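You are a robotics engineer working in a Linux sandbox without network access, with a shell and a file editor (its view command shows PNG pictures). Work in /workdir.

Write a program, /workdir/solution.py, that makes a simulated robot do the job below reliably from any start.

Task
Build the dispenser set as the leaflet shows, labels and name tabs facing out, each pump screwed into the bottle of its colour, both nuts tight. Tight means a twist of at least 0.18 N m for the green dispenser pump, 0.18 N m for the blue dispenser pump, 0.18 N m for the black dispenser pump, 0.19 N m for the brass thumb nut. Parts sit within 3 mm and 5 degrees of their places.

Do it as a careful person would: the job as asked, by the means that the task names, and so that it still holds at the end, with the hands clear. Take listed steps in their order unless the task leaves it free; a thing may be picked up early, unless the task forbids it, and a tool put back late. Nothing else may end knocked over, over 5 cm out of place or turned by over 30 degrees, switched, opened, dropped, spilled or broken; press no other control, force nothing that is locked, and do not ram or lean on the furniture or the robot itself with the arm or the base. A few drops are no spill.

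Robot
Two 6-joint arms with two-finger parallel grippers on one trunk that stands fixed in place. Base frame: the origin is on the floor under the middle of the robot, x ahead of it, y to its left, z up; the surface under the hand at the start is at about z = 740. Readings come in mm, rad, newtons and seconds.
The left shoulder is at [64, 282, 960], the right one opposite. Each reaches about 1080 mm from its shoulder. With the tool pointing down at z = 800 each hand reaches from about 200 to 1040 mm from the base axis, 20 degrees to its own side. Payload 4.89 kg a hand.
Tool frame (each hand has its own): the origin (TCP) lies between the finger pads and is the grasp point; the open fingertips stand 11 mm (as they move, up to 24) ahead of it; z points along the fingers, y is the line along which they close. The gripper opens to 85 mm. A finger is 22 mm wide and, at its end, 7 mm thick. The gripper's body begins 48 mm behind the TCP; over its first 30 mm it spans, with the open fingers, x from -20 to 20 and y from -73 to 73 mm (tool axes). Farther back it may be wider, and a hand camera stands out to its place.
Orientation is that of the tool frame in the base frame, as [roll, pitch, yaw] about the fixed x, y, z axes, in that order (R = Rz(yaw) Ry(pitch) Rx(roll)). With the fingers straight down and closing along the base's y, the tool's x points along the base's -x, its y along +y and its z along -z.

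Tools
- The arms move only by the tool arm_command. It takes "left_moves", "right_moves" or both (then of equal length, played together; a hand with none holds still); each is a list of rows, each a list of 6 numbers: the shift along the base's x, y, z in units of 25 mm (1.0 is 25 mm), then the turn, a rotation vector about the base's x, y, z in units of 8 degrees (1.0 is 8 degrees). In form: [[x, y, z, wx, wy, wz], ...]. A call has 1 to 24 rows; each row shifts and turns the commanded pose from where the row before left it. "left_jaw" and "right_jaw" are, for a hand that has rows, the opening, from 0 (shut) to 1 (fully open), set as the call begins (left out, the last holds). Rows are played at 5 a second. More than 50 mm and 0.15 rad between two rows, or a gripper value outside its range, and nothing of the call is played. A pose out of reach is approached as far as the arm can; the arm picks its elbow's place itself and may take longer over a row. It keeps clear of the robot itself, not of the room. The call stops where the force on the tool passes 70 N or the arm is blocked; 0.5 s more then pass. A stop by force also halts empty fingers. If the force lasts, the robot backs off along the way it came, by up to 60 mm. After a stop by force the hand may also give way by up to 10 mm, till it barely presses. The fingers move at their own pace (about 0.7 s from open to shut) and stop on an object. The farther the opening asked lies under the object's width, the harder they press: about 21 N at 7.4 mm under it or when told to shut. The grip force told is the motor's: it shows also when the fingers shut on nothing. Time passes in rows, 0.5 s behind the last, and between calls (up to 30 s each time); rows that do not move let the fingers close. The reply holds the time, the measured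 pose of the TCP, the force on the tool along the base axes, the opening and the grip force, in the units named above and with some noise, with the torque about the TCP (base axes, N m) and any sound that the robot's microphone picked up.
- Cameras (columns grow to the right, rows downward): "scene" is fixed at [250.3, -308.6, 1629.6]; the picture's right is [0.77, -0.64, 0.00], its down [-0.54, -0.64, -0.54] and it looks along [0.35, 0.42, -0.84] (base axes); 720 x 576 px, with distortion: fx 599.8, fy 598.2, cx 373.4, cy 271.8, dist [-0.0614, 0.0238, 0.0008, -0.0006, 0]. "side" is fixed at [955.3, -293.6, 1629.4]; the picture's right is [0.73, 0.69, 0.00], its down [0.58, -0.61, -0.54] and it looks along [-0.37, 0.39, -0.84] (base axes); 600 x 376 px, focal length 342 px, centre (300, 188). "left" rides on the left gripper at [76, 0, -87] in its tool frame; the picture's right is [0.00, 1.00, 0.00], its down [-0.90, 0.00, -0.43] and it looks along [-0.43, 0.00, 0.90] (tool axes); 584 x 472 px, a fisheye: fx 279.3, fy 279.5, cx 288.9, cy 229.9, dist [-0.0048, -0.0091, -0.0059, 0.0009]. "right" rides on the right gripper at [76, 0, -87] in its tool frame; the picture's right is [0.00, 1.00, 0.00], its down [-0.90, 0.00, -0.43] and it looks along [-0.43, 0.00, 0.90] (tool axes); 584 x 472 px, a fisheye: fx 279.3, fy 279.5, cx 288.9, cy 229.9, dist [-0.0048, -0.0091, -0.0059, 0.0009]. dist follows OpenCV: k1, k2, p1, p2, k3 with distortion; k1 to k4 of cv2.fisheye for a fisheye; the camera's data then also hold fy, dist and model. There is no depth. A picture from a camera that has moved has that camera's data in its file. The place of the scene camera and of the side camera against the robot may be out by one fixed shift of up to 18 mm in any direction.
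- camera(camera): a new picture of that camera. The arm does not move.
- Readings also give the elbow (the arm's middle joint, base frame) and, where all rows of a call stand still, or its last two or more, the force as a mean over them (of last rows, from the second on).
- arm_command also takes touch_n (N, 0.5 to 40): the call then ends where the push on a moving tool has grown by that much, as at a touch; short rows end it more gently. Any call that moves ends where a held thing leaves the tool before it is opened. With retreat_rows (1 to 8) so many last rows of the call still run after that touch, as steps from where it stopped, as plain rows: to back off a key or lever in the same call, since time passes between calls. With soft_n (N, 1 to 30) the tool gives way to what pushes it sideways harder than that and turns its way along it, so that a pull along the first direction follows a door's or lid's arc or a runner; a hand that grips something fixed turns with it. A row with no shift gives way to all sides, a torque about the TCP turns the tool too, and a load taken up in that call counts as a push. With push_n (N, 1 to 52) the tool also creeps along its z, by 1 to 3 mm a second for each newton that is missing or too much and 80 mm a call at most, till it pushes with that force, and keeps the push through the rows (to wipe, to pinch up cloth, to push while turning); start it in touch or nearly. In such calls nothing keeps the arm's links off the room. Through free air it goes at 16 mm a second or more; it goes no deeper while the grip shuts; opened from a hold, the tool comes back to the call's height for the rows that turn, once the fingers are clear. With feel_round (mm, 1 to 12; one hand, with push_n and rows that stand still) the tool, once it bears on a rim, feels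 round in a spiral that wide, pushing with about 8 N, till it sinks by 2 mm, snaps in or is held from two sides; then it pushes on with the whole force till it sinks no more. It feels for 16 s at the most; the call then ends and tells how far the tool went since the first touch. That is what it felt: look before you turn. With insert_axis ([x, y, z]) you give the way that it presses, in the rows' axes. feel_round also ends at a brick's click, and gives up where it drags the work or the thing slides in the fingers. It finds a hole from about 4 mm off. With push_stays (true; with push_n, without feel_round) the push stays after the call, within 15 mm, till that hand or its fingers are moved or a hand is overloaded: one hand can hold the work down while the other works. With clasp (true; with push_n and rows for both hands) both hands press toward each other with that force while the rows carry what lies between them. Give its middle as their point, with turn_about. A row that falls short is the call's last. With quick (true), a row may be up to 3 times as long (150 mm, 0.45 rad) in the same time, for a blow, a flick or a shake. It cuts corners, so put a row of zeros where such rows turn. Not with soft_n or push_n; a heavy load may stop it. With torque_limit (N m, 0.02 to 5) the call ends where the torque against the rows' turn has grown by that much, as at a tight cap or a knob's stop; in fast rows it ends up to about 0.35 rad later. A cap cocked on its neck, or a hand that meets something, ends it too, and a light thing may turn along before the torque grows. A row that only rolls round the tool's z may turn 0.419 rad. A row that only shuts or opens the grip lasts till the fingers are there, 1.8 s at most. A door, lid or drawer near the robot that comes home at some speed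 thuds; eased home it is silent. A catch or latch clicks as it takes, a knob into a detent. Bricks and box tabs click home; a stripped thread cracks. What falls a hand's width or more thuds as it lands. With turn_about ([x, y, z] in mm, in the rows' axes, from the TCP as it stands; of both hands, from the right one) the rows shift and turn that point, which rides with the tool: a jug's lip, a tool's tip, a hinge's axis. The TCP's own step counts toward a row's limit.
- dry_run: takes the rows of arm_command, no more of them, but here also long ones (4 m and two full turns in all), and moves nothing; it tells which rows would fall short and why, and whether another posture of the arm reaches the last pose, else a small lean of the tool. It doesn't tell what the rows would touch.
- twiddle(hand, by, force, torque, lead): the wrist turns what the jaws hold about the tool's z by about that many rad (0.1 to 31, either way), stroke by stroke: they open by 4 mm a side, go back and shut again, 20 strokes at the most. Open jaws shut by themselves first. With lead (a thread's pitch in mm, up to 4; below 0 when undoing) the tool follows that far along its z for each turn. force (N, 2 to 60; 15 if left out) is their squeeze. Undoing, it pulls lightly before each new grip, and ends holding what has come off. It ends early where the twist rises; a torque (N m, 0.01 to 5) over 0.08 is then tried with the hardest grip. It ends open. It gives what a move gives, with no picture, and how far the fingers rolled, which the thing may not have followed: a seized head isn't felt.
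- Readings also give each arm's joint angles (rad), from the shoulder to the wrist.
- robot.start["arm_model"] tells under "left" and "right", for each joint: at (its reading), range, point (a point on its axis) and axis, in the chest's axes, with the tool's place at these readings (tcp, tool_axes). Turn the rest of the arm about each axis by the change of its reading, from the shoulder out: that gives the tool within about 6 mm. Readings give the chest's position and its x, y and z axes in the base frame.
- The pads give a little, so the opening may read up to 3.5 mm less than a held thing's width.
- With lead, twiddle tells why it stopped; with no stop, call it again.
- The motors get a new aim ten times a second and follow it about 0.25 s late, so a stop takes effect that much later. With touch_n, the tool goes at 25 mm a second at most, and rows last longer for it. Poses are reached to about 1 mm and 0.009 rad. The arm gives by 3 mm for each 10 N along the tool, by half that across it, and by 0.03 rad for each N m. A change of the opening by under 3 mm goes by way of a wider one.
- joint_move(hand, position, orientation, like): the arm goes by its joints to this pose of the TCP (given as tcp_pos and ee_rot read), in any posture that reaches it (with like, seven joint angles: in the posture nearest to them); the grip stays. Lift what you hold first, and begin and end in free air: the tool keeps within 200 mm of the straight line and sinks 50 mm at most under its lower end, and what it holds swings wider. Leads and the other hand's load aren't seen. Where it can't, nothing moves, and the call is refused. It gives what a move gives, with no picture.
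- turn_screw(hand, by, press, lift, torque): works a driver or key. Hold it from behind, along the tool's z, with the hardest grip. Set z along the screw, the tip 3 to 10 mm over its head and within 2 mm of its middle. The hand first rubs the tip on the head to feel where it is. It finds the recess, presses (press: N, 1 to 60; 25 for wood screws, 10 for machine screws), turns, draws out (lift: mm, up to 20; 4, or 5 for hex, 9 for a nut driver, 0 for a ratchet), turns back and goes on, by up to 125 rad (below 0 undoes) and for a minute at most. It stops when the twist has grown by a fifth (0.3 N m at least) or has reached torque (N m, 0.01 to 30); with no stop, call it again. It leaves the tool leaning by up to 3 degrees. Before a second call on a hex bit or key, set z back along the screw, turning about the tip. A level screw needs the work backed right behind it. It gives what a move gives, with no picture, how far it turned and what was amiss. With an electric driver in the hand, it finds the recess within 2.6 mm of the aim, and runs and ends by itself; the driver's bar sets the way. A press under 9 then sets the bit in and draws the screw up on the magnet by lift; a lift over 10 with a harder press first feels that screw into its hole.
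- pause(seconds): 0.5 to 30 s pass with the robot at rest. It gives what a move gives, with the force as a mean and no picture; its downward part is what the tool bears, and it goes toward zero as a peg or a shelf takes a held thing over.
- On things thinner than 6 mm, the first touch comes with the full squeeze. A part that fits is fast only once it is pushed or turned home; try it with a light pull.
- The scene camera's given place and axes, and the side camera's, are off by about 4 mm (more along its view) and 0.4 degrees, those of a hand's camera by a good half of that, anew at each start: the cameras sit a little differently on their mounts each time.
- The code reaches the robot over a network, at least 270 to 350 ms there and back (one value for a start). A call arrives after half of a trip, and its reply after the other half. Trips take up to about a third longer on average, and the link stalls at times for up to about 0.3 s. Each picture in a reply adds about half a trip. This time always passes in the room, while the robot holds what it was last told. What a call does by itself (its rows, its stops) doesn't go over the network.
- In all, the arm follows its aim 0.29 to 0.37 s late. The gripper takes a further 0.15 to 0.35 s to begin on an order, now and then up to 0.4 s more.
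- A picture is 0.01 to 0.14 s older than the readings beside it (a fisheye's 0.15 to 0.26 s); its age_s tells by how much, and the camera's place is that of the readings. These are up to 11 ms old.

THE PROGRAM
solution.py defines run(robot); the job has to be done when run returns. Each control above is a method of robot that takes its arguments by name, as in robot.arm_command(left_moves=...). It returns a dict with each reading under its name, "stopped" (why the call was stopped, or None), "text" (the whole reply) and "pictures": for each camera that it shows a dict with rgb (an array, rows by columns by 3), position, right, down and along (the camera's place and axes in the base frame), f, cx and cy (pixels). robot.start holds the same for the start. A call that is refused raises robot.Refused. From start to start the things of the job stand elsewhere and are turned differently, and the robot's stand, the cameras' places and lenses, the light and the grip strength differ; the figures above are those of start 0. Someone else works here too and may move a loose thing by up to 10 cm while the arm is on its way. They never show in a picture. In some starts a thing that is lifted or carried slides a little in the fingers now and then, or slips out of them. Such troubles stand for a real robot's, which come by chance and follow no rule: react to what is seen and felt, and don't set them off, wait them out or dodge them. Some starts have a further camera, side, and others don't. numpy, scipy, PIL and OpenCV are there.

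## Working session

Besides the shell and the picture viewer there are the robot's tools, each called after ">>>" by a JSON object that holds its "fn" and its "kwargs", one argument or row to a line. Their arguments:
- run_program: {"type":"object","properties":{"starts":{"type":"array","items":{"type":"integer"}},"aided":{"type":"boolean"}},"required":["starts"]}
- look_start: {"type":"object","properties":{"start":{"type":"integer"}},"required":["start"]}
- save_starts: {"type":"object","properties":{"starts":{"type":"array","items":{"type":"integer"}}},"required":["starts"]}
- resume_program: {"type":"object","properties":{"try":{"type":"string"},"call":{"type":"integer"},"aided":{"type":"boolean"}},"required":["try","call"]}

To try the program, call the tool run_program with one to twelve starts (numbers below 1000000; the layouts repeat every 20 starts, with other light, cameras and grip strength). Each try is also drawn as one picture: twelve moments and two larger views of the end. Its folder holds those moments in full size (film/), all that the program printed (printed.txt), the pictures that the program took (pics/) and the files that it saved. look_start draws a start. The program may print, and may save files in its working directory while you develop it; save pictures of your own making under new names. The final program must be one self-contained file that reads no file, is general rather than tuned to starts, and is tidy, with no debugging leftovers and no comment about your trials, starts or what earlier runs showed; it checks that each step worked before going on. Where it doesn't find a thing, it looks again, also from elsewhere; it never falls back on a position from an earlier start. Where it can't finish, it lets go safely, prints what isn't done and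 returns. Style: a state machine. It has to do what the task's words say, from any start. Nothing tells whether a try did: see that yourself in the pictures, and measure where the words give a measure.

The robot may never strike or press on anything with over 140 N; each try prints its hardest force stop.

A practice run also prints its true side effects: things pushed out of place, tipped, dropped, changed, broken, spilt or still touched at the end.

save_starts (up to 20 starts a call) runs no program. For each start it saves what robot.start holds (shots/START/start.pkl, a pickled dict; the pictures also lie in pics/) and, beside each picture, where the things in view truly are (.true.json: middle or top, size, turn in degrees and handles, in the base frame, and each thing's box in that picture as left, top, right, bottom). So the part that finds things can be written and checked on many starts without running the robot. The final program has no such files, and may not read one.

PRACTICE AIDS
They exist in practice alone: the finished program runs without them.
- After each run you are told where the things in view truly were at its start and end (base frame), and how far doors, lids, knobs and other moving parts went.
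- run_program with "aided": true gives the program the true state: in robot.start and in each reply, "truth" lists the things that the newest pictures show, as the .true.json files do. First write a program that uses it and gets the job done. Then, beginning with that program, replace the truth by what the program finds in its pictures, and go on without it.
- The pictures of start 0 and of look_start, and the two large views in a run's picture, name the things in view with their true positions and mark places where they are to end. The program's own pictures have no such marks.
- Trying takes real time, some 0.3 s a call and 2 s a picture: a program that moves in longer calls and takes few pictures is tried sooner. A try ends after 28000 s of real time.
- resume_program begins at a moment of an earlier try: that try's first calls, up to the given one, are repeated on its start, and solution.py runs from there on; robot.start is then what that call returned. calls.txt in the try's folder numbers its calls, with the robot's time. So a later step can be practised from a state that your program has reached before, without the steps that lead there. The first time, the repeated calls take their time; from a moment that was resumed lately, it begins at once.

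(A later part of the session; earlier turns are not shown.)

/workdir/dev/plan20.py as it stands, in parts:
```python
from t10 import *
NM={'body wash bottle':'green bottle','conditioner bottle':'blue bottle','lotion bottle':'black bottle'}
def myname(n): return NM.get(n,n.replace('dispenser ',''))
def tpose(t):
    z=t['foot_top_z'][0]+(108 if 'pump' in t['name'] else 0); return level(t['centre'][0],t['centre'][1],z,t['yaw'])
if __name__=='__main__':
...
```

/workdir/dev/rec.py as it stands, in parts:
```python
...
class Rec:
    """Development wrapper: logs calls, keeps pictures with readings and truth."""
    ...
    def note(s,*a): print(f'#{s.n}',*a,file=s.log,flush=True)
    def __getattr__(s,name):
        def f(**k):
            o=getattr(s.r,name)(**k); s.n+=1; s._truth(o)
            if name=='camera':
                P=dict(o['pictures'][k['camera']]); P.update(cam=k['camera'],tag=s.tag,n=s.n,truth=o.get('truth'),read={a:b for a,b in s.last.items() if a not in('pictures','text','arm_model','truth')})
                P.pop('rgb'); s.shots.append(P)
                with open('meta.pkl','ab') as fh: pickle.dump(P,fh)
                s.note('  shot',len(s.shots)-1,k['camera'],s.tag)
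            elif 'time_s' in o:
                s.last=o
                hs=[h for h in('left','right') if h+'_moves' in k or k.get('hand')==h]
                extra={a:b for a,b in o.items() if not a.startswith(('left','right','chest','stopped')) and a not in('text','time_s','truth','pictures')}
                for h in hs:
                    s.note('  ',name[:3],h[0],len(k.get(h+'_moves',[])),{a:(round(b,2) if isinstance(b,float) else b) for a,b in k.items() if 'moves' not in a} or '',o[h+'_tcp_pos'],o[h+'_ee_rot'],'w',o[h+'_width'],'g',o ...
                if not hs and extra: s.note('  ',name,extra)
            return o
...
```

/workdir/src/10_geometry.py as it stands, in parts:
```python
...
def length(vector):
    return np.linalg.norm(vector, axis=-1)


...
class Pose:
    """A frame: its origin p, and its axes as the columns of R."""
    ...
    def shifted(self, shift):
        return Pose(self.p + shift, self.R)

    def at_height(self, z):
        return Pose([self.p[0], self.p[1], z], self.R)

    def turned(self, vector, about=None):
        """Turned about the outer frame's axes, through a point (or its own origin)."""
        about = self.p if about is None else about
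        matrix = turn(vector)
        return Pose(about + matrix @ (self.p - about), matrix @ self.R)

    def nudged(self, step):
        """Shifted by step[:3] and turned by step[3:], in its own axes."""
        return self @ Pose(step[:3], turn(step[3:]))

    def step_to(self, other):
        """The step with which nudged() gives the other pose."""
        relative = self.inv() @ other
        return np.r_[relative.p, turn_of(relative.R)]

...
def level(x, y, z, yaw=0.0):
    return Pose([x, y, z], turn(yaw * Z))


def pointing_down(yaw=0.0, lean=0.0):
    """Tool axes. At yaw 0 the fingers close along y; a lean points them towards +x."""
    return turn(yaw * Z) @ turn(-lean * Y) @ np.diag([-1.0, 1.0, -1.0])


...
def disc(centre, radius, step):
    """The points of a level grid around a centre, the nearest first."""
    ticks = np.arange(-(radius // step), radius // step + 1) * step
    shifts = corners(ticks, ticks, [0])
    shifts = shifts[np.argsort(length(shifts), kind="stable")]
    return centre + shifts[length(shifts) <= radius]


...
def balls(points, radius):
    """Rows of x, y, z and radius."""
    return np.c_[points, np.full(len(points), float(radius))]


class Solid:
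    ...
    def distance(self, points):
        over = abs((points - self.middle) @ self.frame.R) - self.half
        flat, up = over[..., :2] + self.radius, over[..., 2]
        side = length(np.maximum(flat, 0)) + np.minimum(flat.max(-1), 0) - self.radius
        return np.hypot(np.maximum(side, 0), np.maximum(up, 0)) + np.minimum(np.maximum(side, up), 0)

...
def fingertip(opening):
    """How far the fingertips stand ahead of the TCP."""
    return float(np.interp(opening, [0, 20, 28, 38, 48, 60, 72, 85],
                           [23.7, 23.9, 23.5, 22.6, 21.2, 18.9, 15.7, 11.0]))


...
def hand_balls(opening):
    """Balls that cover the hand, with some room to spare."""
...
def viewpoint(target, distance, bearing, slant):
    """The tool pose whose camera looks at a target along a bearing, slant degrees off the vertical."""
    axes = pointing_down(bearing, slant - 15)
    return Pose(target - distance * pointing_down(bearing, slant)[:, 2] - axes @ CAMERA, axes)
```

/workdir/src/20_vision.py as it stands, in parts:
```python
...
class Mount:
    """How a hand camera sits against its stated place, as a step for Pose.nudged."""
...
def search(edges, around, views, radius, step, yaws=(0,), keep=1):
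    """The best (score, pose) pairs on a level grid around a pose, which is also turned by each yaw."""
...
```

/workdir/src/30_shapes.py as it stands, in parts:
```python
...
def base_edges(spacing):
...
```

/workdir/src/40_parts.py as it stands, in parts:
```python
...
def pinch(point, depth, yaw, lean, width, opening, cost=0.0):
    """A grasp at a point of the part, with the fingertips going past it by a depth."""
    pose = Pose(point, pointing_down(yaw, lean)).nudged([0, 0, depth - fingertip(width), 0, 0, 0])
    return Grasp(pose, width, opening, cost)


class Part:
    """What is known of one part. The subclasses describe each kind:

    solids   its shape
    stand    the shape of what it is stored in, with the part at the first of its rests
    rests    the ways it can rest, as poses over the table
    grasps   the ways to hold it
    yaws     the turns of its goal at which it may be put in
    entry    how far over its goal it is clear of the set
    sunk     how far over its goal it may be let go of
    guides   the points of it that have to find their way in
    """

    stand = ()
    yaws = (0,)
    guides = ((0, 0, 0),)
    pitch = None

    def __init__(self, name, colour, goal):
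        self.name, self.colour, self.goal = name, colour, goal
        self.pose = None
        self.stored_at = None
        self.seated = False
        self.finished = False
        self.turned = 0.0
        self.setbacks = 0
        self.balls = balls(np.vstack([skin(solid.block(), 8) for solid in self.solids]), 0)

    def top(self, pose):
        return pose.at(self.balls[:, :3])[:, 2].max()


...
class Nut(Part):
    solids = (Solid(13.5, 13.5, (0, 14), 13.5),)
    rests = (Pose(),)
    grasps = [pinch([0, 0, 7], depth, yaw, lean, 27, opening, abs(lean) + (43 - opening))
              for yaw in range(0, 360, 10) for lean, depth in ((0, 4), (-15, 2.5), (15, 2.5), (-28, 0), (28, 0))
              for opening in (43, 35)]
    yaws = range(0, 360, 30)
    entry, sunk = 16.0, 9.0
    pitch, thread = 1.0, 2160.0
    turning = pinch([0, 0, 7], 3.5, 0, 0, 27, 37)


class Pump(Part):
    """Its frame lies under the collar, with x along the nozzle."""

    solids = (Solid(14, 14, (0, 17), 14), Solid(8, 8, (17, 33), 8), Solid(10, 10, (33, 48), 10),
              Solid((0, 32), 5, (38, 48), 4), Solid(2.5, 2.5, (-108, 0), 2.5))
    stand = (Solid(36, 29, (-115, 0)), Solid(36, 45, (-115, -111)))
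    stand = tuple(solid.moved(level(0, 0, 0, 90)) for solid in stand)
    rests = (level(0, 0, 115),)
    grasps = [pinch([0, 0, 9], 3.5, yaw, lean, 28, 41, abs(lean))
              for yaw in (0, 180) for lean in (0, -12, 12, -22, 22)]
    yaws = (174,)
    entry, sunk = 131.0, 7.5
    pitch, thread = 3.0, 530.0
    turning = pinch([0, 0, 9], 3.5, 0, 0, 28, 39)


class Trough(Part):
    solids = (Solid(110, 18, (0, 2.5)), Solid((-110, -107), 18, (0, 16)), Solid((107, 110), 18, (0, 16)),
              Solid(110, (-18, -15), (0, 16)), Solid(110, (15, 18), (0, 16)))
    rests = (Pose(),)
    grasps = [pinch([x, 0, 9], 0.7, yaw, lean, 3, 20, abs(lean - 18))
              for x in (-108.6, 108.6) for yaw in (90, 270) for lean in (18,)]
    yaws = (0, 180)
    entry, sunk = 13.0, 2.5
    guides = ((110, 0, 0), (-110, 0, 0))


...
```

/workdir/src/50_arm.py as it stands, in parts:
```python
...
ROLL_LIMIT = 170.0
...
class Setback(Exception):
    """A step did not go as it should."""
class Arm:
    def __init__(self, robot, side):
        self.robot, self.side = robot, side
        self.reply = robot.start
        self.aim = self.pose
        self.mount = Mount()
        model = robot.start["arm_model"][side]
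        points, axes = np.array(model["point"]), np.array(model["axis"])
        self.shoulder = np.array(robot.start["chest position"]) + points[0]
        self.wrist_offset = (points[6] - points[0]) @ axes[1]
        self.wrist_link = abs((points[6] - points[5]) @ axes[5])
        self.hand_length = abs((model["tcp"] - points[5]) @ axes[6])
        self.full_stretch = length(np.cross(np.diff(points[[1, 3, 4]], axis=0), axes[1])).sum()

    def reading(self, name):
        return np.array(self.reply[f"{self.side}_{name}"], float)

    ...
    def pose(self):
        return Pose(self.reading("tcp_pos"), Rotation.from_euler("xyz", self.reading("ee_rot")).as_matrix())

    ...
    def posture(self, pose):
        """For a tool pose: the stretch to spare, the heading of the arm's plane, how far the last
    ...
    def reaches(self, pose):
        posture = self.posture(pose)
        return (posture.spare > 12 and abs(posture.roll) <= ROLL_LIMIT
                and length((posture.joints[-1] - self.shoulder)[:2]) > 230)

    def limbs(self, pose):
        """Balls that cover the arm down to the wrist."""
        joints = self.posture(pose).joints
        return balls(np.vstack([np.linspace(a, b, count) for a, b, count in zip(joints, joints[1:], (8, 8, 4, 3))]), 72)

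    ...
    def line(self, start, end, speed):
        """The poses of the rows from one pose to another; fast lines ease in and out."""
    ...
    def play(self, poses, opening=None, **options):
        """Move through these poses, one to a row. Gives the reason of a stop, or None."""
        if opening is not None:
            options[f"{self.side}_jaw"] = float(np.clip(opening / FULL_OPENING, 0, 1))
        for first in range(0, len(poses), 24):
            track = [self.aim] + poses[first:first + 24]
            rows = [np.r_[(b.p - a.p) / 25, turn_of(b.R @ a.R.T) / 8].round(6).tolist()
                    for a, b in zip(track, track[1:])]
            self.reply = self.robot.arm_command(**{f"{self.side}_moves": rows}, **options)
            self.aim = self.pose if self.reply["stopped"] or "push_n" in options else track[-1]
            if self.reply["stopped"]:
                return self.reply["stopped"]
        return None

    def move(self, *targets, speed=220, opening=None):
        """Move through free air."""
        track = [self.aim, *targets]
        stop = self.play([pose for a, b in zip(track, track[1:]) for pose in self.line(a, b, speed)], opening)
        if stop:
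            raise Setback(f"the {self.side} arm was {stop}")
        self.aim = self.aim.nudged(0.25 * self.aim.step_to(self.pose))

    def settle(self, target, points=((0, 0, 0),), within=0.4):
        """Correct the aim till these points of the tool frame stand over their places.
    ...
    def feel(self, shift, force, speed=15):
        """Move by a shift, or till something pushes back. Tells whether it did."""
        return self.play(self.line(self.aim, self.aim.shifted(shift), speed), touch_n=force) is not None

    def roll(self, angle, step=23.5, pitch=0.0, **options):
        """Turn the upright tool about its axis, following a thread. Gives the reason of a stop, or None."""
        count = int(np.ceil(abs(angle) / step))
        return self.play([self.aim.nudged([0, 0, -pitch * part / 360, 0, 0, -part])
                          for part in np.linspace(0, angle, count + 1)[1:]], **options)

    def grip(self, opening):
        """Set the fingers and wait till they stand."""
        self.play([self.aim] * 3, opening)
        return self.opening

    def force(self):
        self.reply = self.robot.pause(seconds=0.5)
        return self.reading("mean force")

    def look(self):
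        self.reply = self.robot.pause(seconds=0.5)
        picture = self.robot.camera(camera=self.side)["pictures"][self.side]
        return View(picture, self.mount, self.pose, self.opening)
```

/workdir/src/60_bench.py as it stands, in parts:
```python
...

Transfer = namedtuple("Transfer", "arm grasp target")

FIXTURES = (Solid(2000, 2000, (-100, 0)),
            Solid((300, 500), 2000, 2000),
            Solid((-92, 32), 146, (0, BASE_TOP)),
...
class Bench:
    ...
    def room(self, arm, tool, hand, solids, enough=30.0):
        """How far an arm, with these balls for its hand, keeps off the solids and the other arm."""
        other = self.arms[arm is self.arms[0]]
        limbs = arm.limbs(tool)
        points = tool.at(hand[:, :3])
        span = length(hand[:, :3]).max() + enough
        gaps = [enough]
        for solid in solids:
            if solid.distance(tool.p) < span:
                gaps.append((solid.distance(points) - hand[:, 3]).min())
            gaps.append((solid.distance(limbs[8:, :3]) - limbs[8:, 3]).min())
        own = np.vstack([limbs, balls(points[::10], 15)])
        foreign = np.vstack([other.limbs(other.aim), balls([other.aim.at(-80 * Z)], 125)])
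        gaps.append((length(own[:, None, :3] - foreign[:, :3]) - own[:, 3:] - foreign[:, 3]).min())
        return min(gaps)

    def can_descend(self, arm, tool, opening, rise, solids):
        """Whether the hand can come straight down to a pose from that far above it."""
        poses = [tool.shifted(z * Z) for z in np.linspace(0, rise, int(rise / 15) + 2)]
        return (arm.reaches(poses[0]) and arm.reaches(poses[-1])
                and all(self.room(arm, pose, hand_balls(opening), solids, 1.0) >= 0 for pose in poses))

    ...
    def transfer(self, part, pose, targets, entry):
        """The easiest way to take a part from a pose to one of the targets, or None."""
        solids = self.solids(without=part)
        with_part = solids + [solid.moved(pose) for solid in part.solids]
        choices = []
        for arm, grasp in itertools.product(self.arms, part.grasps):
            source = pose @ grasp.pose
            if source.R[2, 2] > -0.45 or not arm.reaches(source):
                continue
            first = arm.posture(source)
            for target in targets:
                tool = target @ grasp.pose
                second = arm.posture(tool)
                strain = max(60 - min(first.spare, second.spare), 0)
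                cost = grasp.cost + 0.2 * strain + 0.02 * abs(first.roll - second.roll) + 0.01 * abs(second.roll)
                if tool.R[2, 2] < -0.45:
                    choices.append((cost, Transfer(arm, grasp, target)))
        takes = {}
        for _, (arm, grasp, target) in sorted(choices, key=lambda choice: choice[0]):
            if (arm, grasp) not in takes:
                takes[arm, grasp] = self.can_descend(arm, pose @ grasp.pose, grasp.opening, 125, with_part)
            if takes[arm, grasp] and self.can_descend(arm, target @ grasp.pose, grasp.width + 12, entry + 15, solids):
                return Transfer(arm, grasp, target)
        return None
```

```bash
cd /workdir && python3 - <<'E'
def sub(f,a,b,n=1):
    s=open(f).read(); assert a in s,(f,a); open(f,'w').write(s.replace(a,b))
sub('src/50_arm.py','''    def roll(self, angle, step=23.5, pitch=0.0, **options):
        """Turn the upright tool about its axis, following a thread. Gives the reason of a stop, or None."""
        count = int(np.ceil(abs(angle) / step))
        return self.play([self.aim.nudged([0, 0, -pitch * part / 360, 0, 0, -part])
                          for part in np.linspace(0, angle, count + 1)[1:]], **options)
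''','''    def twist(self, angle, step=23.5, pitch=0.0, rest=0, **options):
        """Turn clockwise about the vertical, following a thread. Gives the reason of a stop, or None."""
        angles = np.linspace(0, angle, int(abs(angle) / step) + 2)[1:]
        poses = [self.aim.turned(-part * Z).shifted(-pitch * part / 360 * Z) for part in angles]
        return self.play(poses + rest * poses[-1:], **options)
''')
sub('src/50_arm.py','''    def force(self):
        self.reply = self.robot.pause(seconds=0.5)
        return self.reading("mean force")
''','''    def torque(self, readings=3):
        """The mean twist against turning clockwise, in N m."""
        total = 0.0
        for _ in range(readings):
            self.reply = self.robot.pause(seconds=0.5)
            total += self.reading("ft_torque")[2]
        return total / readings
''')
sub('src/50_arm.py','''        self.mount = Mount()
''','''        self.mount = Mount()
        self.outward = 1 if side == "left" else -1
        self.parking = Pose([380, 600 * self.outward, 1080], pointing_down())
''')
sub('src/40_parts.py','''    grasps = [pinch([x, 0, 9], 0.7, yaw, lean, 3, 20, abs(lean - 18))
              for x in (-108.6, 108.6) for yaw in (90, 270) for lean in (18,)]''','''    grasps = [pinch([x, 0, 12], 3.4, yaw, 18, 3, 20) for x in (-108.6, 108.6) for yaw in (90, 270)]''')
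sub('src/60_bench.py',"self.can_descend(arm, target @ grasp.pose, grasp.width + 12, entry + 15, solids):","self.can_descend(arm, target.shifted(2.5 * Z) @ grasp.pose, grasp.width + LETTING_GO,\n                                                      entry + 12, solids):")
sub('src/60_bench.py','''Transfer = namedtuple("Transfer", "arm grasp target")
''','''Transfer = namedtuple("Transfer", "arm grasp target")

LETTING_GO = 6
''')
open('src/60_bench.py','a').write('''    def delivery(self, part, pose):
        """The way to take a part from a pose straight to its goal, or None."""
        return self.transfer(part, pose, [part.goal.turned(yaw * Z) for yaw in part.yaws], part.entry)

    def free_spots(self, part, near):
        """Poses in which a part could stand on the table with room around it, the nearest first."""
        solids = self.solids(without=part)[1:]
        for point in disc(np.r_[near[:2], self.table], 500, 25):
            x, y, _ = self.base.inv().at(point)
            if -270 < x < 20 and abs(y) < 340:
                for yaw in (-90, -135, -45, 180, 0, 135, 45, 90):
                    spot = level(*point, yaw)
                    points = spot.at(part.balls[::3, :3])
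                    if all(solid.distance(points).min() > 22 for solid in solids):
                        yield spot

    def detour(self, part):
        """The way to take a part to a spot from which it can be delivered, or None."""
        for spot in itertools.islice(self.free_spots(part, self.base.at([-200, 0, 0])), 80):
            transfer = self.transfer(part, part.pose, [spot], 20)
            if transfer and self.delivery(part, spot):
                return transfer
        return None


''')
s=open('src/60_bench.py').read().replace("        return None\n\n\n    def delivery","        return None\n\n    def delivery"); open('src/60_bench.py','w').write(s)
sub('src/40_parts.py','''    grasps = [pinch([0, 0, 9], 3.5, yaw, lean, 28, 41, abs(lean))
              for yaw in (0, 180) for lean in (0, -12, 12, -22, 22)]
    yaws = (174,)''','''    grasps = [pinch([0, 0, 9], depth, yaw, side * lean, 28, 41, lean)
              for yaw in (0, 180) for side in (-1, 1) for lean, depth in ((0, 3.5), (12, 3.5), (22, 3), (32, 1.5))]
    yaws = (174,)''')
E
cat > src/80_job.py <<'E'
# --------------------------------------------------------------------------
# The job, as a state machine
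# --------------------------------------------------------------------------

TIGHT_NM = 0.28
BOTTLE_PLAY = 26.0
OVER_ALL_PARTS = 195.0
MOST_SETBACKS = 6


class State(enum.Enum):
    SURVEY = enum.auto()
    CHOOSE = enum.auto()
    FIND = enum.auto()
    PICK = enum.auto()
    SET_DOWN = enum.auto()
    PUT_IN = enum.auto()
    CHECK = enum.auto()
    SCREW = enum.auto()
    STRAIGHTEN = enum.auto()
    REVIEW = enum.auto()
    RECOVER = enum.auto()
    END = enum.auto()


class Job:
    def __init__(self, robot):
        self.robot = robot
        self.arms = (Arm(robot, "left"), Arm(robot, "right"))
        self.bench = None
        self.part = None
        self.arm = self.arms[0]
        self.transfer = None
        self.hold = None

    def run(self):
        state = State.SURVEY
        while state is not State.END:
            try:
                state = self.step(state)
            except (Setback, self.robot.Refused) as trouble:
                print(f"{state.name}: {trouble}")
                state = State.RECOVER
        self.finish()

    def step(self, state):
        return getattr(self, state.name.lower())()

    # ---- moving and looking ----

    def use(self, arm):
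        """One arm works at a time, while the other waits out of the way."""
        if arm is not self.arm:
            self.travel(self.arm.parking)
            self.arm = arm

    def travel(self, target, opening=None, lowest=0.0):
        arm, load = self.arm, self.part if self.hold else None
        hand = hand_balls(round(arm.opening))
        if opening is not None:
            hand = np.vstack([hand, hand_balls(opening)])
        if load:
            hand = np.vstack([hand, balls(self.hold.at(load.balls[:, :3]), 0)])
        route = self.bench.route(arm, target, hand, self.bench.solids(without=load), lowest)
        arm.move(*route, speed=150 if load else 220, opening=opening)

    def look_at(self, target, ways):
        """A view of a point in the first of the ways (distance, bearing, slant) that an arm manages."""
        solids = self.bench.solids()
        for way in ways:
            tool = viewpoint(target, *way)
            for arm in sorted(self.arms, key=lambda arm: arm is not self.arm):
                if arm.reaches(tool.shifted(20 * Z)) and self.bench.room(arm, tool, hand_balls(85), solids) > 8:
                    self.use(arm)
                    self.travel(tool, FULL_OPENING)
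                    return arm.look()
        return None

    def let_go(self):
        arm, part = self.arm, self.part
        part.pose, self.hold = arm.pose @ self.hold, None
        arm.grip(arm.opening + LETTING_GO)
        self.rise()

    def rise(self):
        """Lift the open hand clear of the part."""
        tips = self.arm.aim.at(fingertip(0) * Z)[2]
        self.arm.move(self.arm.aim.shifted(max(self.part.top(self.part.pose) + 22 - tips, 10) * Z), speed=80)

    def over(self, tool):
        """The pose above a grasp from which the part is looked at."""
        return tool.shifted((self.part.top(self.part.pose) + 22 - tool.at(fingertip(0) * Z)[2]) * Z)

    # ---- the states ----

    def survey(self):
        base = self.find_base()
        self.bench = Bench(base, self.arms)
        self.arms[1].move(self.arms[1].parking)
        base_views, views = [], []
        for arm in self.arms:
            self.use(arm)
            for target, *way in SURVEY_LOOKS[arm.side]:
                self.travel(base @ viewpoint(np.array(target, float), *way), FULL_OPENING, OVER_ALL_PARTS)
                views.append(arm.look())
            for x, y, z, yaw, lean in BASE_LOOKS:
                self.travel(base @ Pose([x, y * arm.outward, z], pointing_down(yaw * arm.outward, lean)), 0)
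                base_views.append(arm.look())
            arm.move(arm.aim.at_height(base.p[2] + OVER_ALL_PARTS))
        fit = Fit(base_edges(5), base, base_views + views, [10, 10, 10, 0, 0, 5], (8, 6, 4, 3, 2, 2),
                  [arm.mount for arm in self.arms])
        self.bench = Bench(fit.pose, self.arms)
        self.take_stock(views + base_views)
        return State.CHOOSE

    def find_base(self):
        views = [arm.look() for arm in self.arms]
        (_, guess), = search(base_edges(16), level(700, 0, 740), views, 220, 6, (-8, -4, 0, 4, 8))
        return Fit(base_edges(8), guess, views, [10, 10, 0, 0, 0, 5]).pose

    def choose(self):
        waiting = [part for part in self.bench.parts if not part.finished]
        if not waiting:
            return State.REVIEW
        self.part = waiting[0]
        return State.CHECK if self.part.seated else State.PICK if self.part.pose else State.FIND

    def pick(self):
        part, bench = self.part, self.bench
        for _ in range(4):
            self.transfer = bench.delivery(part, part.pose) or bench.detour(part)
            if not self.transfer:
                raise Setback(f"no hand can take the {part.name}")
            arm, grasp, target = self.transfer
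            self.use(arm)
            over = self.over(part.pose @ grasp.pose)
            self.travel(over, grasp.opening, OVER_ALL_PARTS if length((over.p - arm.aim.p)[:2]) > 60 else 0)
            expected, part.pose = part.pose, self.close_look()
            if not part.pose:
                return State.FIND
            change = expected.step_to(part.pose)
            if length(change[:3]) < 5 and length(change[3:]) < 10:
                break
        else:
            raise Setback(f"the {part.name} does not keep still")
        tool = part.pose @ grasp.pose
        arm.move(tool.at_height(over.p[2] - 12), speed=60)
        arm.feel(tool.p - arm.aim.p, 5, speed=25)
        if arm.pose.p[2] > tool.p[2] + 2.5:
            raise Setback(f"the fingers met something over the {part.name}")
        arm.settle(tool, within=0.7)
        if abs(arm.grip(0) - grasp.width) > 1.5:
            raise Setback(f"the fingers did not close on the {part.name}")
        self.hold = grasp.pose.inv().shifted(arm.pose.step_to(tool)[:3] * [1, 0, 1])
        self.note_hold(arm.look())
        arm.move(arm.aim.shifted(part.draw * Z), speed=60)
        return State.PUT_IN if length(target.p - part.goal.p) < 1 else State.SET_DOWN

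    def set_down(self):
        arm, spot = self.arm, self.transfer.target
        self.travel(spot.shifted(20 * Z) @ self.hold.inv())
        arm.feel(-30 * Z, 4, speed=25)
        self.let_go()
        self.part.pose = spot
        return State.CHOOSE

    def put_in(self):
        part, arm, goal = self.part, self.arm, self.transfer.target
        self.travel(goal.shifted((part.entry + 5) * Z) @ self.hold.inv())
        self.check_hold(arm.look())
        self.insert(goal)
        self.let_go()
        part.seated = True
        return State.CHECK

    def insert(self, goal):
        part, arm = self.part, self.arm
        seat = goal @ self.hold.inv()
        arm.move(seat.shifted(part.entry * Z), speed=40)
        if part.entry > 60:
            arm.feel((22 - part.entry) * Z, 3, speed=25)
        arm.settle(seat.at_height(arm.aim.p[2]), self.hold.at(part.guides))
        for attempt in range(3):
            arm.feel((seat.p[2] - 3 - arm.aim.p[2]) * Z, 7)
            if arm.pose.p[2] - seat.p[2] < part.sunk:
                return
            arm.play([arm.aim] * 3, push_n=8, feel_round=3, insert_axis=[0, 0, -1])
            if arm.pose.p[2] - seat.p[2] < part.sunk:
                return
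        raise Setback(f"the {part.name} does not go in")

    def screw(self):
        part = self.part
        grasp = part.turning
        self.use(max(self.arms, key=lambda arm: min(arm.posture(part.pose @ grasp.pose).spare, 50) + (arm is self.arm)))
        arm = self.arm
        axis = level(*part.goal.p[:2], part.pose.p[2], part.pose.yaw)
        self.travel(self.over(self.wound_back(axis)), grasp.opening)
        slack = arm.torque()
        while part.turned < part.thread + 500:
            tool = self.wound_back(axis)
            arm.twist(arm.posture(arm.aim).roll - arm.posture(tool).roll)
            if arm.aim.p[2] > tool.p[2] + 3:
                if arm.feel(tool.p - arm.aim.p, 4, speed=25):
                    raise Setback(f"the fingers met something over the {part.name}")
                arm.settle(tool, within=0.6)
            if abs(arm.grip(0) - grasp.width) > 2:
                raise Setback(f"the fingers did not close on the {part.name}")
            first = arm.posture(arm.pose).roll
            tight = self.stroke(slack)
            angle = first - arm.posture(arm.pose).roll
            part.turned += angle
            axis = axis.turned(-angle * Z).at_height(max(axis.p[2] - part.pitch * angle / 360, part.goal.p[2]))
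            if tight and isinstance(part, Pump):
                arm.twist(-BOTTLE_PLAY, step=5, rest=2)
                axis = axis.turned(BOTTLE_PLAY * Z)
            part.pose = axis
            arm.grip(grasp.opening)
            if tight or isinstance(part, Pump):
                self.rise()
            if tight:
                part.tight = True
                return State.CHECK
        raise Setback(f"the {part.name} does not get tight")

    def wound_back(self, pose):
        """The grasp on a threaded part that leaves the wrist the most room to turn it clockwise."""
        part, arm = self.part, self.arm
        tools = [pose.turned(yaw * Z) @ part.turning.pose for yaw in part.turning_yaws]
        limit = ROLL_LIMIT - (2 if part.turned < part.thread - 60 else BOTTLE_PLAY + 5)
        return max((tool for tool in tools if arm.posture(tool).roll < limit), key=lambda tool: arm.posture(tool).roll)

    def stroke(self, slack):
        """Turn the held part as far as the wrist goes, slowly near its seat. Tells whether it got tight."""
        part, arm = self.part, self.arm

        def left():
            return arm.posture(arm.aim).roll + ROLL_LIMIT

        if part.turned == 0:
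            arm.play([arm.aim.shifted(-1.2 * Z)])
        free = min(part.thread - 60 - part.turned, left())
        stop = free > 5 and arm.twist(free, pitch=part.pitch, torque_limit=0.15)
        while not stop and left() > 4:
            stop = arm.twist(min(left(), 90), step=4, pitch=part.pitch, torque_limit=0.1)
            stop = stop or arm.reading("ft_torque")[2] - slack > 0.12
        while left() > 3:
            arm.twist(2.5, rest=2)
            if arm.reading("ft_torque")[2] - slack > TIGHT_NM - 0.03 and arm.torque() - slack > TIGHT_NM:
                return True
        return False

    def review(self):
        return State.END

    def finish(self):
        self.travel(self.arm.parking)


SURVEY_LOOKS = {"left": (((-40, 290, 40), 300, 0, 35), ((-190, 280, 40), 300, 40, 30), ((30, 310, 40), 300, 70, 30)),
                "right": (((-80, -370, 0), 340, 20, 15), ((-210, -260, 0), 330, 0, 15), ((-190, 0, 0), 310, 0, 15),
                          ((-60, -280, 60), 280, -70, 25))}
BASE_LOOKS = ((0, 60, 250, 35, 0), (-30, 0, 170, 0, 25), (-45, 0, 80, 75, 0), (-45, 0, 80, 0, 0), (-45, 0, 80, -75, 0))


def run(robot):
    Job(robot).run()
E
python3 - <<'E'
def sub(f,a,b,n=1):
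    s=open(f).read(); assert a in s,(f,a); open(f,'w').write(s.replace(a,b))
f='/workdir/src/40_parts.py'
sub(f,"    entry    how far","    draw     how far it is lifted out of where it rests\n    entry    how far")
sub(f,"    yaws = (0,)\n    guides","    yaws = (0,)\n    draw = 22.0\n    guides")
sub(f,"        self.finished = False\n","        self.tight = False\n        self.finished = False\n")
sub(f,"    turning = pinch([0, 0, 7], 3.5, 0, 0, 27, 37)\n","    turning, turning_yaws = pinch([0, 0, 7], 3.5, 0, 0, 27, 37), range(0, 360, 30)\n")
sub(f,"    turning = pinch([0, 0, 9], 3.5, 0, 0, 28, 39)\n","    turning, turning_yaws = pinch([0, 0, 9], 3.5, 0, 0, 28, 39), (0, 180)\n")
sub(f,"    entry, sunk = 131.0, 7.5","    draw, entry, sunk = 125.0, 131.0, 7.5")
sub('/workdir/src/60_bench.py',"other.limbs(other.aim), balls([other.aim.at(-80 * Z)], 125)","other.limbs(other.parking), balls([other.parking.at(-80 * Z)], 125)")
sub('/workdir/src/50_arm.py',"        stop = self.play([pose for a, b in zip(track, track[1:]) for pose in self.line(a, b, speed)], opening)\n","        legs = [(a, b) for a, b in zip(track, track[1:]) if length(a.step_to(b)) > 0.01] or [track[:2]]\n        stop = self.play([pose for a, b in legs for pose in self.line(a, b, speed)], opening)\n")
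E
cat > dev/aid.py <<'E'
from core import *
from rec import Rec
import traceback
NM={'body wash bottle':'green bottle','conditioner bottle':'blue bottle','lotion bottle':'black bottle'}
def myname(n): return NM.get(n,n.replace('dispenser ',''))
def tpose(t):
    z=t['foot_top_z'][0]+(108 if 'pump' in t['name'] else 0); return level(t['centre'][0],t['centre'][1],z,t['yaw'])
class Aided(Job):
    SCREW=False
    def __init__(s,robot):
        super().__init__(Rec(robot)); s.t0=time.time()
    def truths(s,part,ts=None):
        return [t for t in (ts or s.robot.now) if myname(t['name'])==part.name or ('nut' in t['name'] and 'nut' in part.name)]
    def tell(s,w=''):
        if s.part:
            for t in s.truths(s.part): s.robot.note('TRUTH',w,t['name'],t['centre'],t.get('yaw'),t.get('tilt'),t.get('foot_top_z'))
    def step(s,state):
        s.robot.tag=f"{state.name} {s.part.name if s.part else ''}"; s.robot.note('STATE',s.robot.tag,s.robot.last['time_s'],round(time.time()-s.t0)); s.tell()
        try: return super().step(state)
        except Setback as e: s.robot.note('SETBACK',e); raise
    def take_stock(s,views):
        T={}
        for P in s.robot.shots:
            for t in P['truth']: T[t['name'],tuple(np.round(np.array(t['centre'])/3)) if 'nut' in t['name'] else 0]=t
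        T=list(T.values()); nuts=sorted((t for t in T if 'nut' in t['name']),key=lambda t:np.hypot(t['centre'][0]-60,t['centre'][1]-420))
        s.robot.note('BASE',s.bench.base,[a.mount.error for a in s.arms]); pickle.dump(dict(base=(s.bench.base.p,s.bench.base.R),left=s.arms[0].mount.error,right=s.arms[1].mount.error),open('cal.pkl','wb'))
        for p in s.bench.parts:
            t=(nuts[0] if 'left' in p.name else nuts[-1]) if isinstance(p,Nut) else s.truths(p,T)[0]
            p.pose=p.stored_at=tpose(t)
    def cur(s,near):
        ts=[t for t in s.truths(s.part) if not(isinstance(s.part,Nut) and not s.part.seated and not s.hold and t['centre'][2]>850)]
        return min(ts,key=lambda t:length(np.array(t['centre'])-near)) if ts else None
    def close_look(s):
        s.robot.tag='over '+s.part.name; s.arm.look(); t=s.cur(s.part.pose.p)
        if t and length(tpose(t).p-s.part.pose.p)>5: s.robot.note('MOVED',s.part.name,s.part.pose,tpose(t))
        return t and tpose(t)
    def note_hold(s,v): s.robot.shots[-1]['tag']='held'; s.tell('held'); s.robot.note('EXPECT',s.arm.pose@s.hold)
    def check_hold(s,v):
        e=s.arm.pose@s.hold; t=s.cur(e.p); s.tell('hover'); s.robot.note('EXPECT',e)
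        if t and not isinstance(s.part,Trough) and (t['tilt']>2 or length(tpose(t).p-e.p)>2.2): s.robot.note('SLID',s.part.name,e,tpose(t),t['tilt'])
        if abs(s.arm.opening-s.transfer.grasp.width)>2.5: raise Setback('lost')
    def find(s):
        s.robot.tag='find '+s.part.name; c=s.arm.aim.p*[1,1,0]+[0,0,760]
        for b in (0,70,-70): s.look_at(c,[(d,b,25) for d in (200,260,330)])
        t=s.cur(c); s.tell('find')
        if t and t['tilt']<3 and s.part.setbacks<2: s.part.pose=tpose(t); return State.PICK
        if t:
            for b in (0,100,-100): s.look_at(np.array(t['centre']),[(d,b,25) for d in (180,260,330)])
        s.part.finished=True; s.part.pose=None; s.robot.note('SKIP',s.part.name); return State.CHOOSE
    def check(s):
        p=s.part; s.arm.look(); s.tell('check')
        if isinstance(p,Bottle) or (isinstance(p,Pump) and p.tight):
            s.robot.tag='front '+p.name; s.look_at(p.goal.at_height(800).at([0,-19,0]),[(190,0,60),(220,0,55),(260,0,50)])
            for t in s.robot.now:
                if 'bottle' in t['name']: s.robot.note('TRUTH',t['name'],t['centre'],t['yaw'])
        if p.pitch and not p.tight and s.SCREW:
            p.pose=p.pose.at_height(p.goal.p[2]+p.pitch*p.thread/360); return State.SCREW
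        p.finished=True; return State.CHOOSE
    def recover(s):
        s.part.setbacks+=1; s.arm.look(); s.tell('recover')
        if s.part.setbacks>4: return State.END
        s.hold=None; s.arm.grip(min(max(s.arm.opening+8,30),85)); s.arm.move(s.arm.aim.shifted(50*Z)); s.part.pose=None; return State.FIND
    def review(s):
        for y,b in ((80,-20),(0,0),(-80,20)): s.look_at(s.bench.base.at([-30,y,70]),[(240,b,50),(280,b,45)])
        return State.END
E
cat > solution.py <<'E'
import sys; sys.path.insert(0,'/workdir/dev')
from aid import *
def run(robot):
    j=Aided(robot); j.SCREW=True
    try: j.run()
    except Exception: traceback.print_exc(file=sys.stdout)
E
python3 dev/plan20.py
```

```text
0 bot:L0 bot:L0 bot:L0 bar:L0 nut:L0 nut:---- pum:R0 pum:R0 pum:R12 tro:R0 tab:L15 tab:L15 tab:L15 9.6
1 bot:L0 bot:L0 bot:L0 bar:R0 nut:L0 nut:L0 pum:R0 pum:R0 pum:R0 tro:L0 tab:R15 tab:R15 tab:L15 6.0
2 bot:L0 bot:L0 bot:L0 bar:R0 nut:L0 nut:R0 pum:R0 pum:R0 pum:R12 tro:R0 tab:L15 tab:L15 tab:L15 5.3
3 bot:L0 bot:L0 bot:L0 bar:L0 nut:L0 nut:R0 pum:R12 pum:L0 pum:L32 tro:L0 tab:L15 tab:L15 tab:L15 7.1
4 bot:L0 bot:L0 bot:L0 bar:R0 nut:L0 nut:R0 pum:R0 pum:R0 pum:L0 tro:L0 tab:R15 tab:R15 tab:L15 4.5
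5 bot:L0 bot:L0 bot:L0 bar:L0 nut:L0 nut:R0 pum:R0 pum:R0 pum:R0 tro:L0 tab:R15 tab:L15 tab:L15 4.0
6 bot:L0 bot:L0 bot:L0 bar:R0 nut:L0 nut:R0 pum:R0 pum:R0 pum:R12 tro:L0 tab:R15 tab:R15 tab:L15 4.0
7 bot:---- bot:R0 bot:L0 bar:R0 nut:R0 nut:R0 pum:R0 pum:R0 pum:R0 tro:R0 tab:L15 tab:R15 tab:L15 3.7
8 bot:R0 bot:L0 bot:L0 bar:R0 nut:L0 nut:R0 pum:R0 pum:R0 pum:R0 tro:L0 tab:R15 tab:R15 tab:R15 3.5
9 bot:L0 bot:L0 bot:L0 bar:R0 nut:L0 nut:L0 pum:R0 pum:R0 pum:R0 tro:L0 tab:L15 tab:L15 tab:L15 4.2
10 bot:L0 bot:L0 bot:L0 bar:R0 nut:L0 nut:R0 pum:R0 pum:R0 pum:R12 tro:L0 tab:R15 tab:L15 tab:L15 6.1
11 bot:R0 bot:L0 bot:R0 bar:R0 nut:L0 nut:L0 pum:R0 pum:R0 pum:R0 tro:L0 tab:L15 tab:L15 tab:L15 5.8
12 bot:R12 bot:L12 bot:L0 bar:R0 nut:L0 nut:R15 pum:R0 pum:R12 pum:R22 tro:L0 tab:R15 tab:R15 tab:L15 6.9
13 bot:L0 bot:L0 bot:L0 bar:L0 nut:L0 nut:L0 pum:R0 pum:R0 pum:R0 tro:L0 tab:R15 tab:R15 tab:L15 5.5
14 bot:L0 bot:L0 bot:L0 bar:R0 nut:R0 nut:R0 pum:R0 pum:R0 pum:R0 tro:L0 tab:L15 tab:R15 tab:L15 4.8
15 bot:L0 bot:L0 bot:L0 bar:L0 nut:L0 nut:R0 pum:R0 pum:R0 pum:R12 tro:R0 tab:R15 tab:R15 tab:L15 4.9
16 bot:L0 bot:L0 bot:L0 bar:R0 nut:L0 nut:R0 pum:R0 pum:R0 pum:R0 tro:L0 tab:R15 tab:R15 tab:L15 5.0
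17 bot:L0 bot:L0 bot:L0 bar:L0 nut:L0 nut:R0 pum:R0 pum:R12 pum:R22 tro:R0 tab:L15 tab:L15 tab:L15 5.8
18 bot:L0 bot:L0 bot:L0 bar:L0 nut:L0 nut:R0 pum:R0 pum:R0 pum:R12 tro:L0 tab:L15 tab:L15 tab:L15 4.6
19 bot:L0 bot:L0 bot:L0 bar:L0 nut:R0 nut:R0 pum:R0 pum:R0 pum:R0 tro:R0 tab:L15 tab:R15 tab:L15 4.7
```

```bash
cd /workdir && python3 - <<'E'
s=open('dev/aid.py').read()
s=s.replace('''        try: return super().step(state)
''','''        s.dump(state)
        try: return super().step(state)
''')
s=s.replace('''    def take_stock(s,views):''','''    def dump(s,state):
        import io
        class P(pickle.Pickler):
            def persistent_id(_,o):
                if o is s.robot: return 'robot'
                if isinstance(o,View): return 'none'
                if isinstance(o,dict) and 'time_s' in o: return 'reply'
        b=io.BytesIO(); P(b).dump((state,vars(s)))
        with open('states.pkl','ab') as f: pickle.dump((s.robot.n,b.getvalue()),f)
    def resume(s,run,n):
        import io
        with open(glob.glob(f'/workdir/runs/{run}*/states.pkl')[0],'rb') as f:
            while f.peek(1):
                k,b=pickle.load(f)
                if k==n: break
        assert k==n
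        class U(pickle.Unpickler):
            def persistent_load(_,k): return {'robot':s.robot,'none':None,'reply':s.robot.start}[k]
        state,v=U(io.BytesIO(b)).load(); vars(s).update(v); s.t0=time.time(); s.robot.n=n
        s.survey=lambda: state
        d=s.dump; s.dump=lambda st: None
        def first(): del s.survey,s.dump; return state
        s.survey=first
    def take_stock(s,views):''')
s=s.replace("        super().__init__(Rec(robot));","        robot.start.setdefault('arm_model',pickle.load(open('/workdir/shots/6/start.pkl','rb'))['arm_model'])\n        super().__init__(Rec(robot));")
open('dev/aid.py','w').write(s)
E
```

```text
(no output)
```

>>> {"fn": "run_program", "kwargs": {
  "starts": [1,12],
  "aided": true
}}

```text
start 1: the program ran to its end; ended at 1284 s after 633 calls; force stops 0; side effects: none; picture: runs/010_start1/film.png
truly, at the start (base frame, mm): body wash bottle middle [362.0, 115.0, 804.0], turned -117.0 degrees; green name tab middle [501.0, 218.0, 759.0], turned -104.0 degrees; conditioner bottle middle [691.0, 213.0, 804.0], turned -123.0 degrees; blue name tab middle [539.0, 208.0, 759.0], turned -104.0 degrees; lotion bottle middle [514.0, 315.0, 804.0], turned -3.0 degrees; black name tab middle [462.0, 227.0, 759.0], turned -104.0 degrees; locking bar middle [520.0, -1.0, 756.0], turned -82.0 degrees; drip trough middle [433.0, -3.0, 748.0], turned -91.0 degrees; green dispenser pump middle [680.0, -326.0, 811.0], turned -89.0 degrees; blue dispenser pump middle [540.0, -328.0, 811.0], turned -89.0 degrees; black dispenser pump middle [610.0, -327.0, 811.0], turned -89.0 degrees; brass thumb nut middle [431.0, -328.0, 747.0], turned -21.0 degrees; brass thumb nut middle [512.0, -229.0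, 747.0], turned -96.0 degrees; black dispenser pump head middle [611.0, -332.0, 896.0], slid to -0.0 (shut 0.0, open 11.0); blue dispenser pump head middle [541.0, -333.0, 896.0], slid to -0.0 (shut 0.0, open 11.0); green dispenser pump head middle [680.0, -331.0, 896.0], slid to -0.0 (shut 0.0, open 11.0)
truly, at the end (base frame, mm): body wash bottle middle [684.0, 72.0, 810.0], turned -91.0 degrees; green name tab middle [607.0, 72.0, 776.0], turned -90.0 degrees; conditioner bottle middle [685.0, 0.0, 810.0], turned -91.0 degrees; blue name tab middle [607.0, 0.0, 776.0], turned -90.0 degrees; lotion bottle middle [686.0, -72.0, 810.0], turned -90.0 degrees; black name tab middle [607.0, -72.0, 776.0], turned -90.0 degrees; locking bar middle [685.0, 0.0, 856.0], turned -90.0 degrees; drip trough middle [638.0, 0.0, 774.0], turned -90.0 degrees; green dispenser pump middle [684.0, 72.0, 817.0], turned -95.0 degrees; blue dispenser pump middle [685.0, 0.0, 817.0], turned -92.0 degrees; black dispenser pump middle [686.0, -72.0, 817.0], turned -92.0 degrees; brass thumb nut middle [431.0, -328.0, 747.0], turned -37.0 degrees; brass thumb nut middle [685.0, 128.0, 865.0], turned -76.0 degrees; grid frame middle [465.0, -655.0, 754.0], turned -90.0 degrees; card reader middle [445.0, 510.0, 747.0], turned -94.0 degrees; frame rest middle [465.0, -655.0, 746.0], turned -90.0 degrees
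truly, parts that move: black dispenser pump head slides from 0 (shut) to 11 (open) mm: -0 at the start, -0 to -0 on the way, -0 at the end; blue dispenser pump head slides from 0 (shut) to 11 (open) mm: -0 at the start, -0 to -0 on the way, -0 at the end; green dispenser pump head slides from 0 (shut) to 11 (open) mm: -0 at the start, -0 to -0 on the way, -0 at the end
PICK: the fingers did not close on the right nut
PICK: the fingers did not close on the right nut

start 12: the program ran to its end; ended at 23 s after 14 calls; force stops 0; side effects: none; picture: runs/010_start12/film.png
truly, at the start (base frame, mm): body wash bottle middle [812.0, 179.0, 804.0], turned 113.0 degrees; green name tab middle [656.0, 161.0, 759.0], turned -97.0 degrees; conditioner bottle middle [828.0, 265.0, 804.0], turned -172.0 degrees; blue name tab middle [696.0, 157.0, 759.0], turned -97.0 degrees; lotion bottle middle [600.0, 289.0, 804.0], turned -99.0 degrees; black name tab middle [616.0, 166.0, 759.0], turned -97.0 degrees; locking bar middle [659.0, -116.0, 756.0], turned -88.0 degrees; drip trough middle [566.0, -36.0, 748.0], turned -95.0 degrees; green dispenser pump middle [842.0, -329.0, 811.0], turned -91.0 degrees; blue dispenser pump middle [702.0, -326.0, 811.0], turned -91.0 degrees; black dispenser pump middle [772.0, -328.0, 811.0], turned -91.0 degrees; brass thumb nut middle [569.0, -193.0, 747.0], turned 52.0 degrees; brass thumb nut middle [755.0, -242.0, 747.0], turned -161.0 degrees; blue dispenser pump head middle [702.0, -332.0, 896.0], slid to -0.0 (shut 0.0, open 11.0); black dispenser pump head middle [772.0, -333.0, 896.0], slid to -0.0 (shut 0.0, open 11.0); tab block middle [656.0, 161.0, 747.0], turned -97.0 degrees
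truly, at the end (base frame, mm): body wash bottle middle [812.0, 179.0, 804.0], turned 113.0 degrees; green name tab middle [656.0, 161.0, 759.0], turned -97.0 degrees; conditioner bottle middle [828.0, 265.0, 804.0], turned -172.0 degrees; blue name tab middle [696.0, 157.0, 759.0], turned -97.0 degrees; lotion bottle middle [600.0, 289.0, 804.0], turned -99.0 degrees; black name tab middle [616.0, 166.0, 759.0], turned -97.0 degrees; locking bar middle [659.0, -116.0, 756.0], turned -88.0 degrees; drip trough middle [566.0, -36.0, 748.0], turned -95.0 degrees; green dispenser pump middle [842.0, -329.0, 811.0], turned -91.0 degrees; blue dispenser pump middle [702.0, -326.0, 811.0], turned -91.0 degrees; black dispenser pump middle [772.0, -328.0, 811.0], turned -91.0 degrees; brass thumb nut middle [569.0, -193.0, 747.0], turned 52.0 degrees; brass thumb nut middle [755.0, -242.0, 747.0], turned -161.0 degrees; lever handle middle [794.0, 441.0, 791.0], turned -90.0 degrees; leaflet middle [1019.0, 14.0, 873.0], turned -91.0 degrees; tab block middle [656.0, 161.0, 747.0], turned -97.0 degrees
truly, parts that move: blue dispenser pump head slides from 0 (shut) to 11 (open) mm: -0 at the start, -0 to -0 on the way, -0 at the end; black dispenser pump head slides from 0 (shut) to 11 (open) mm: -0 at the start, -0 to -0 on the way, -0 at the end
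SURVEY: the left hand has no clear way
Traceback (most recent call last):
  File "solution.py", line 5, in run
    try: j.run()
         ~~~~~^^
  File "/workdir/src/80_job.py", line 40, in run
    state = self.step(state)
  File "/workdir/dev/aid.py", line 21, in step
    try: return super().step(state)
                ~~~~~~~~~~~~^^^^^^^
  File "/workdir/src/80_job.py", line 47, in step
    return getattr(self, state.name.lower())()
           ~~~~~~~~~~~~~~~~~~~~~~~~~~~~~~~~~^^
  File "/workdir/dev/aid.py", line 85, in recover
    s.part.setbacks+=1; s.arm.look(); s.tell('recover')
    ^^^^^^^^^^^^^^^
AttributeError: 'NoneType' object has no attribute 'setbacks'
```

```bash
cd /workdir; ls -l --time-style=full-iso runs/010*/log.txt runs/010*/pics/00[01]_left.png; dev/lg 010_start1/ | grep -E "STATE (PICK|SCREW|REV|FIND)|SETBACK|MOVED|SLID|BASE|SKIP" | awk '{printf "%s; ",$0}'; echo;  dev/lg 010_start1/ | grep -B1 -A1 -E "feel_round" | cut -c1-260;  dev/lg 010_start1/ | sed -n '/STATE PICK right nut/,/STATE PICK black pump/p' | grep -E "jaw: 0.0|TRUTH" | cut -c1-200 | head -12
```

```text
-rw-r--r-- 1 agent agent  71244 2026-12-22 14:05:34.081530711 +0000 runs/010_start1/log.txt
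-rw-r--r-- 1 agent agent 354651 1970-01-01 00:00:00.000000000 +0000 runs/010_start1/pics/000_left.png
-rw-r--r-- 1 agent agent    732 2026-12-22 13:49:52.376061752 +0000 runs/010_start12/log.txt
-rw-r--r-- 1 agent agent 351458 1970-01-01 00:00:00.000000000 +0000 runs/010_start12/pics/000_left.png
cat: '/workdir/runs/010_start1/*/log.txt': No such file or directory
cat: '/workdir/runs/010_start1/*/log.txt': No such file or directory
cat: '/workdir/runs/010_start1/*/log.txt': No such file or directory
```

```bash
cd /workdir && dev/lg 010_start1/ | sed -n '/STATE SCREW left nut/,/STATE CHECK/p' | cut -c1-170 | sed -E 's/\[-?3\.1[0-9]*,-?0[.0-9]*,/[/' | tail -22;  dev/lg 010_start1/ | sed -n '/STATE SCREW green pump/,/STATE CHECK/p' | cut -c1-170 | sed -E 's/\[-?3\.1[0-9]*,-?0[.0-9]*,/[/' | grep -v "g 0"
```

```text
cat: '/workdir/runs/010_start1/*/log.txt': No such file or directory
cat: '/workdir/runs/010_start1/*/log.txt': No such file or directory
```

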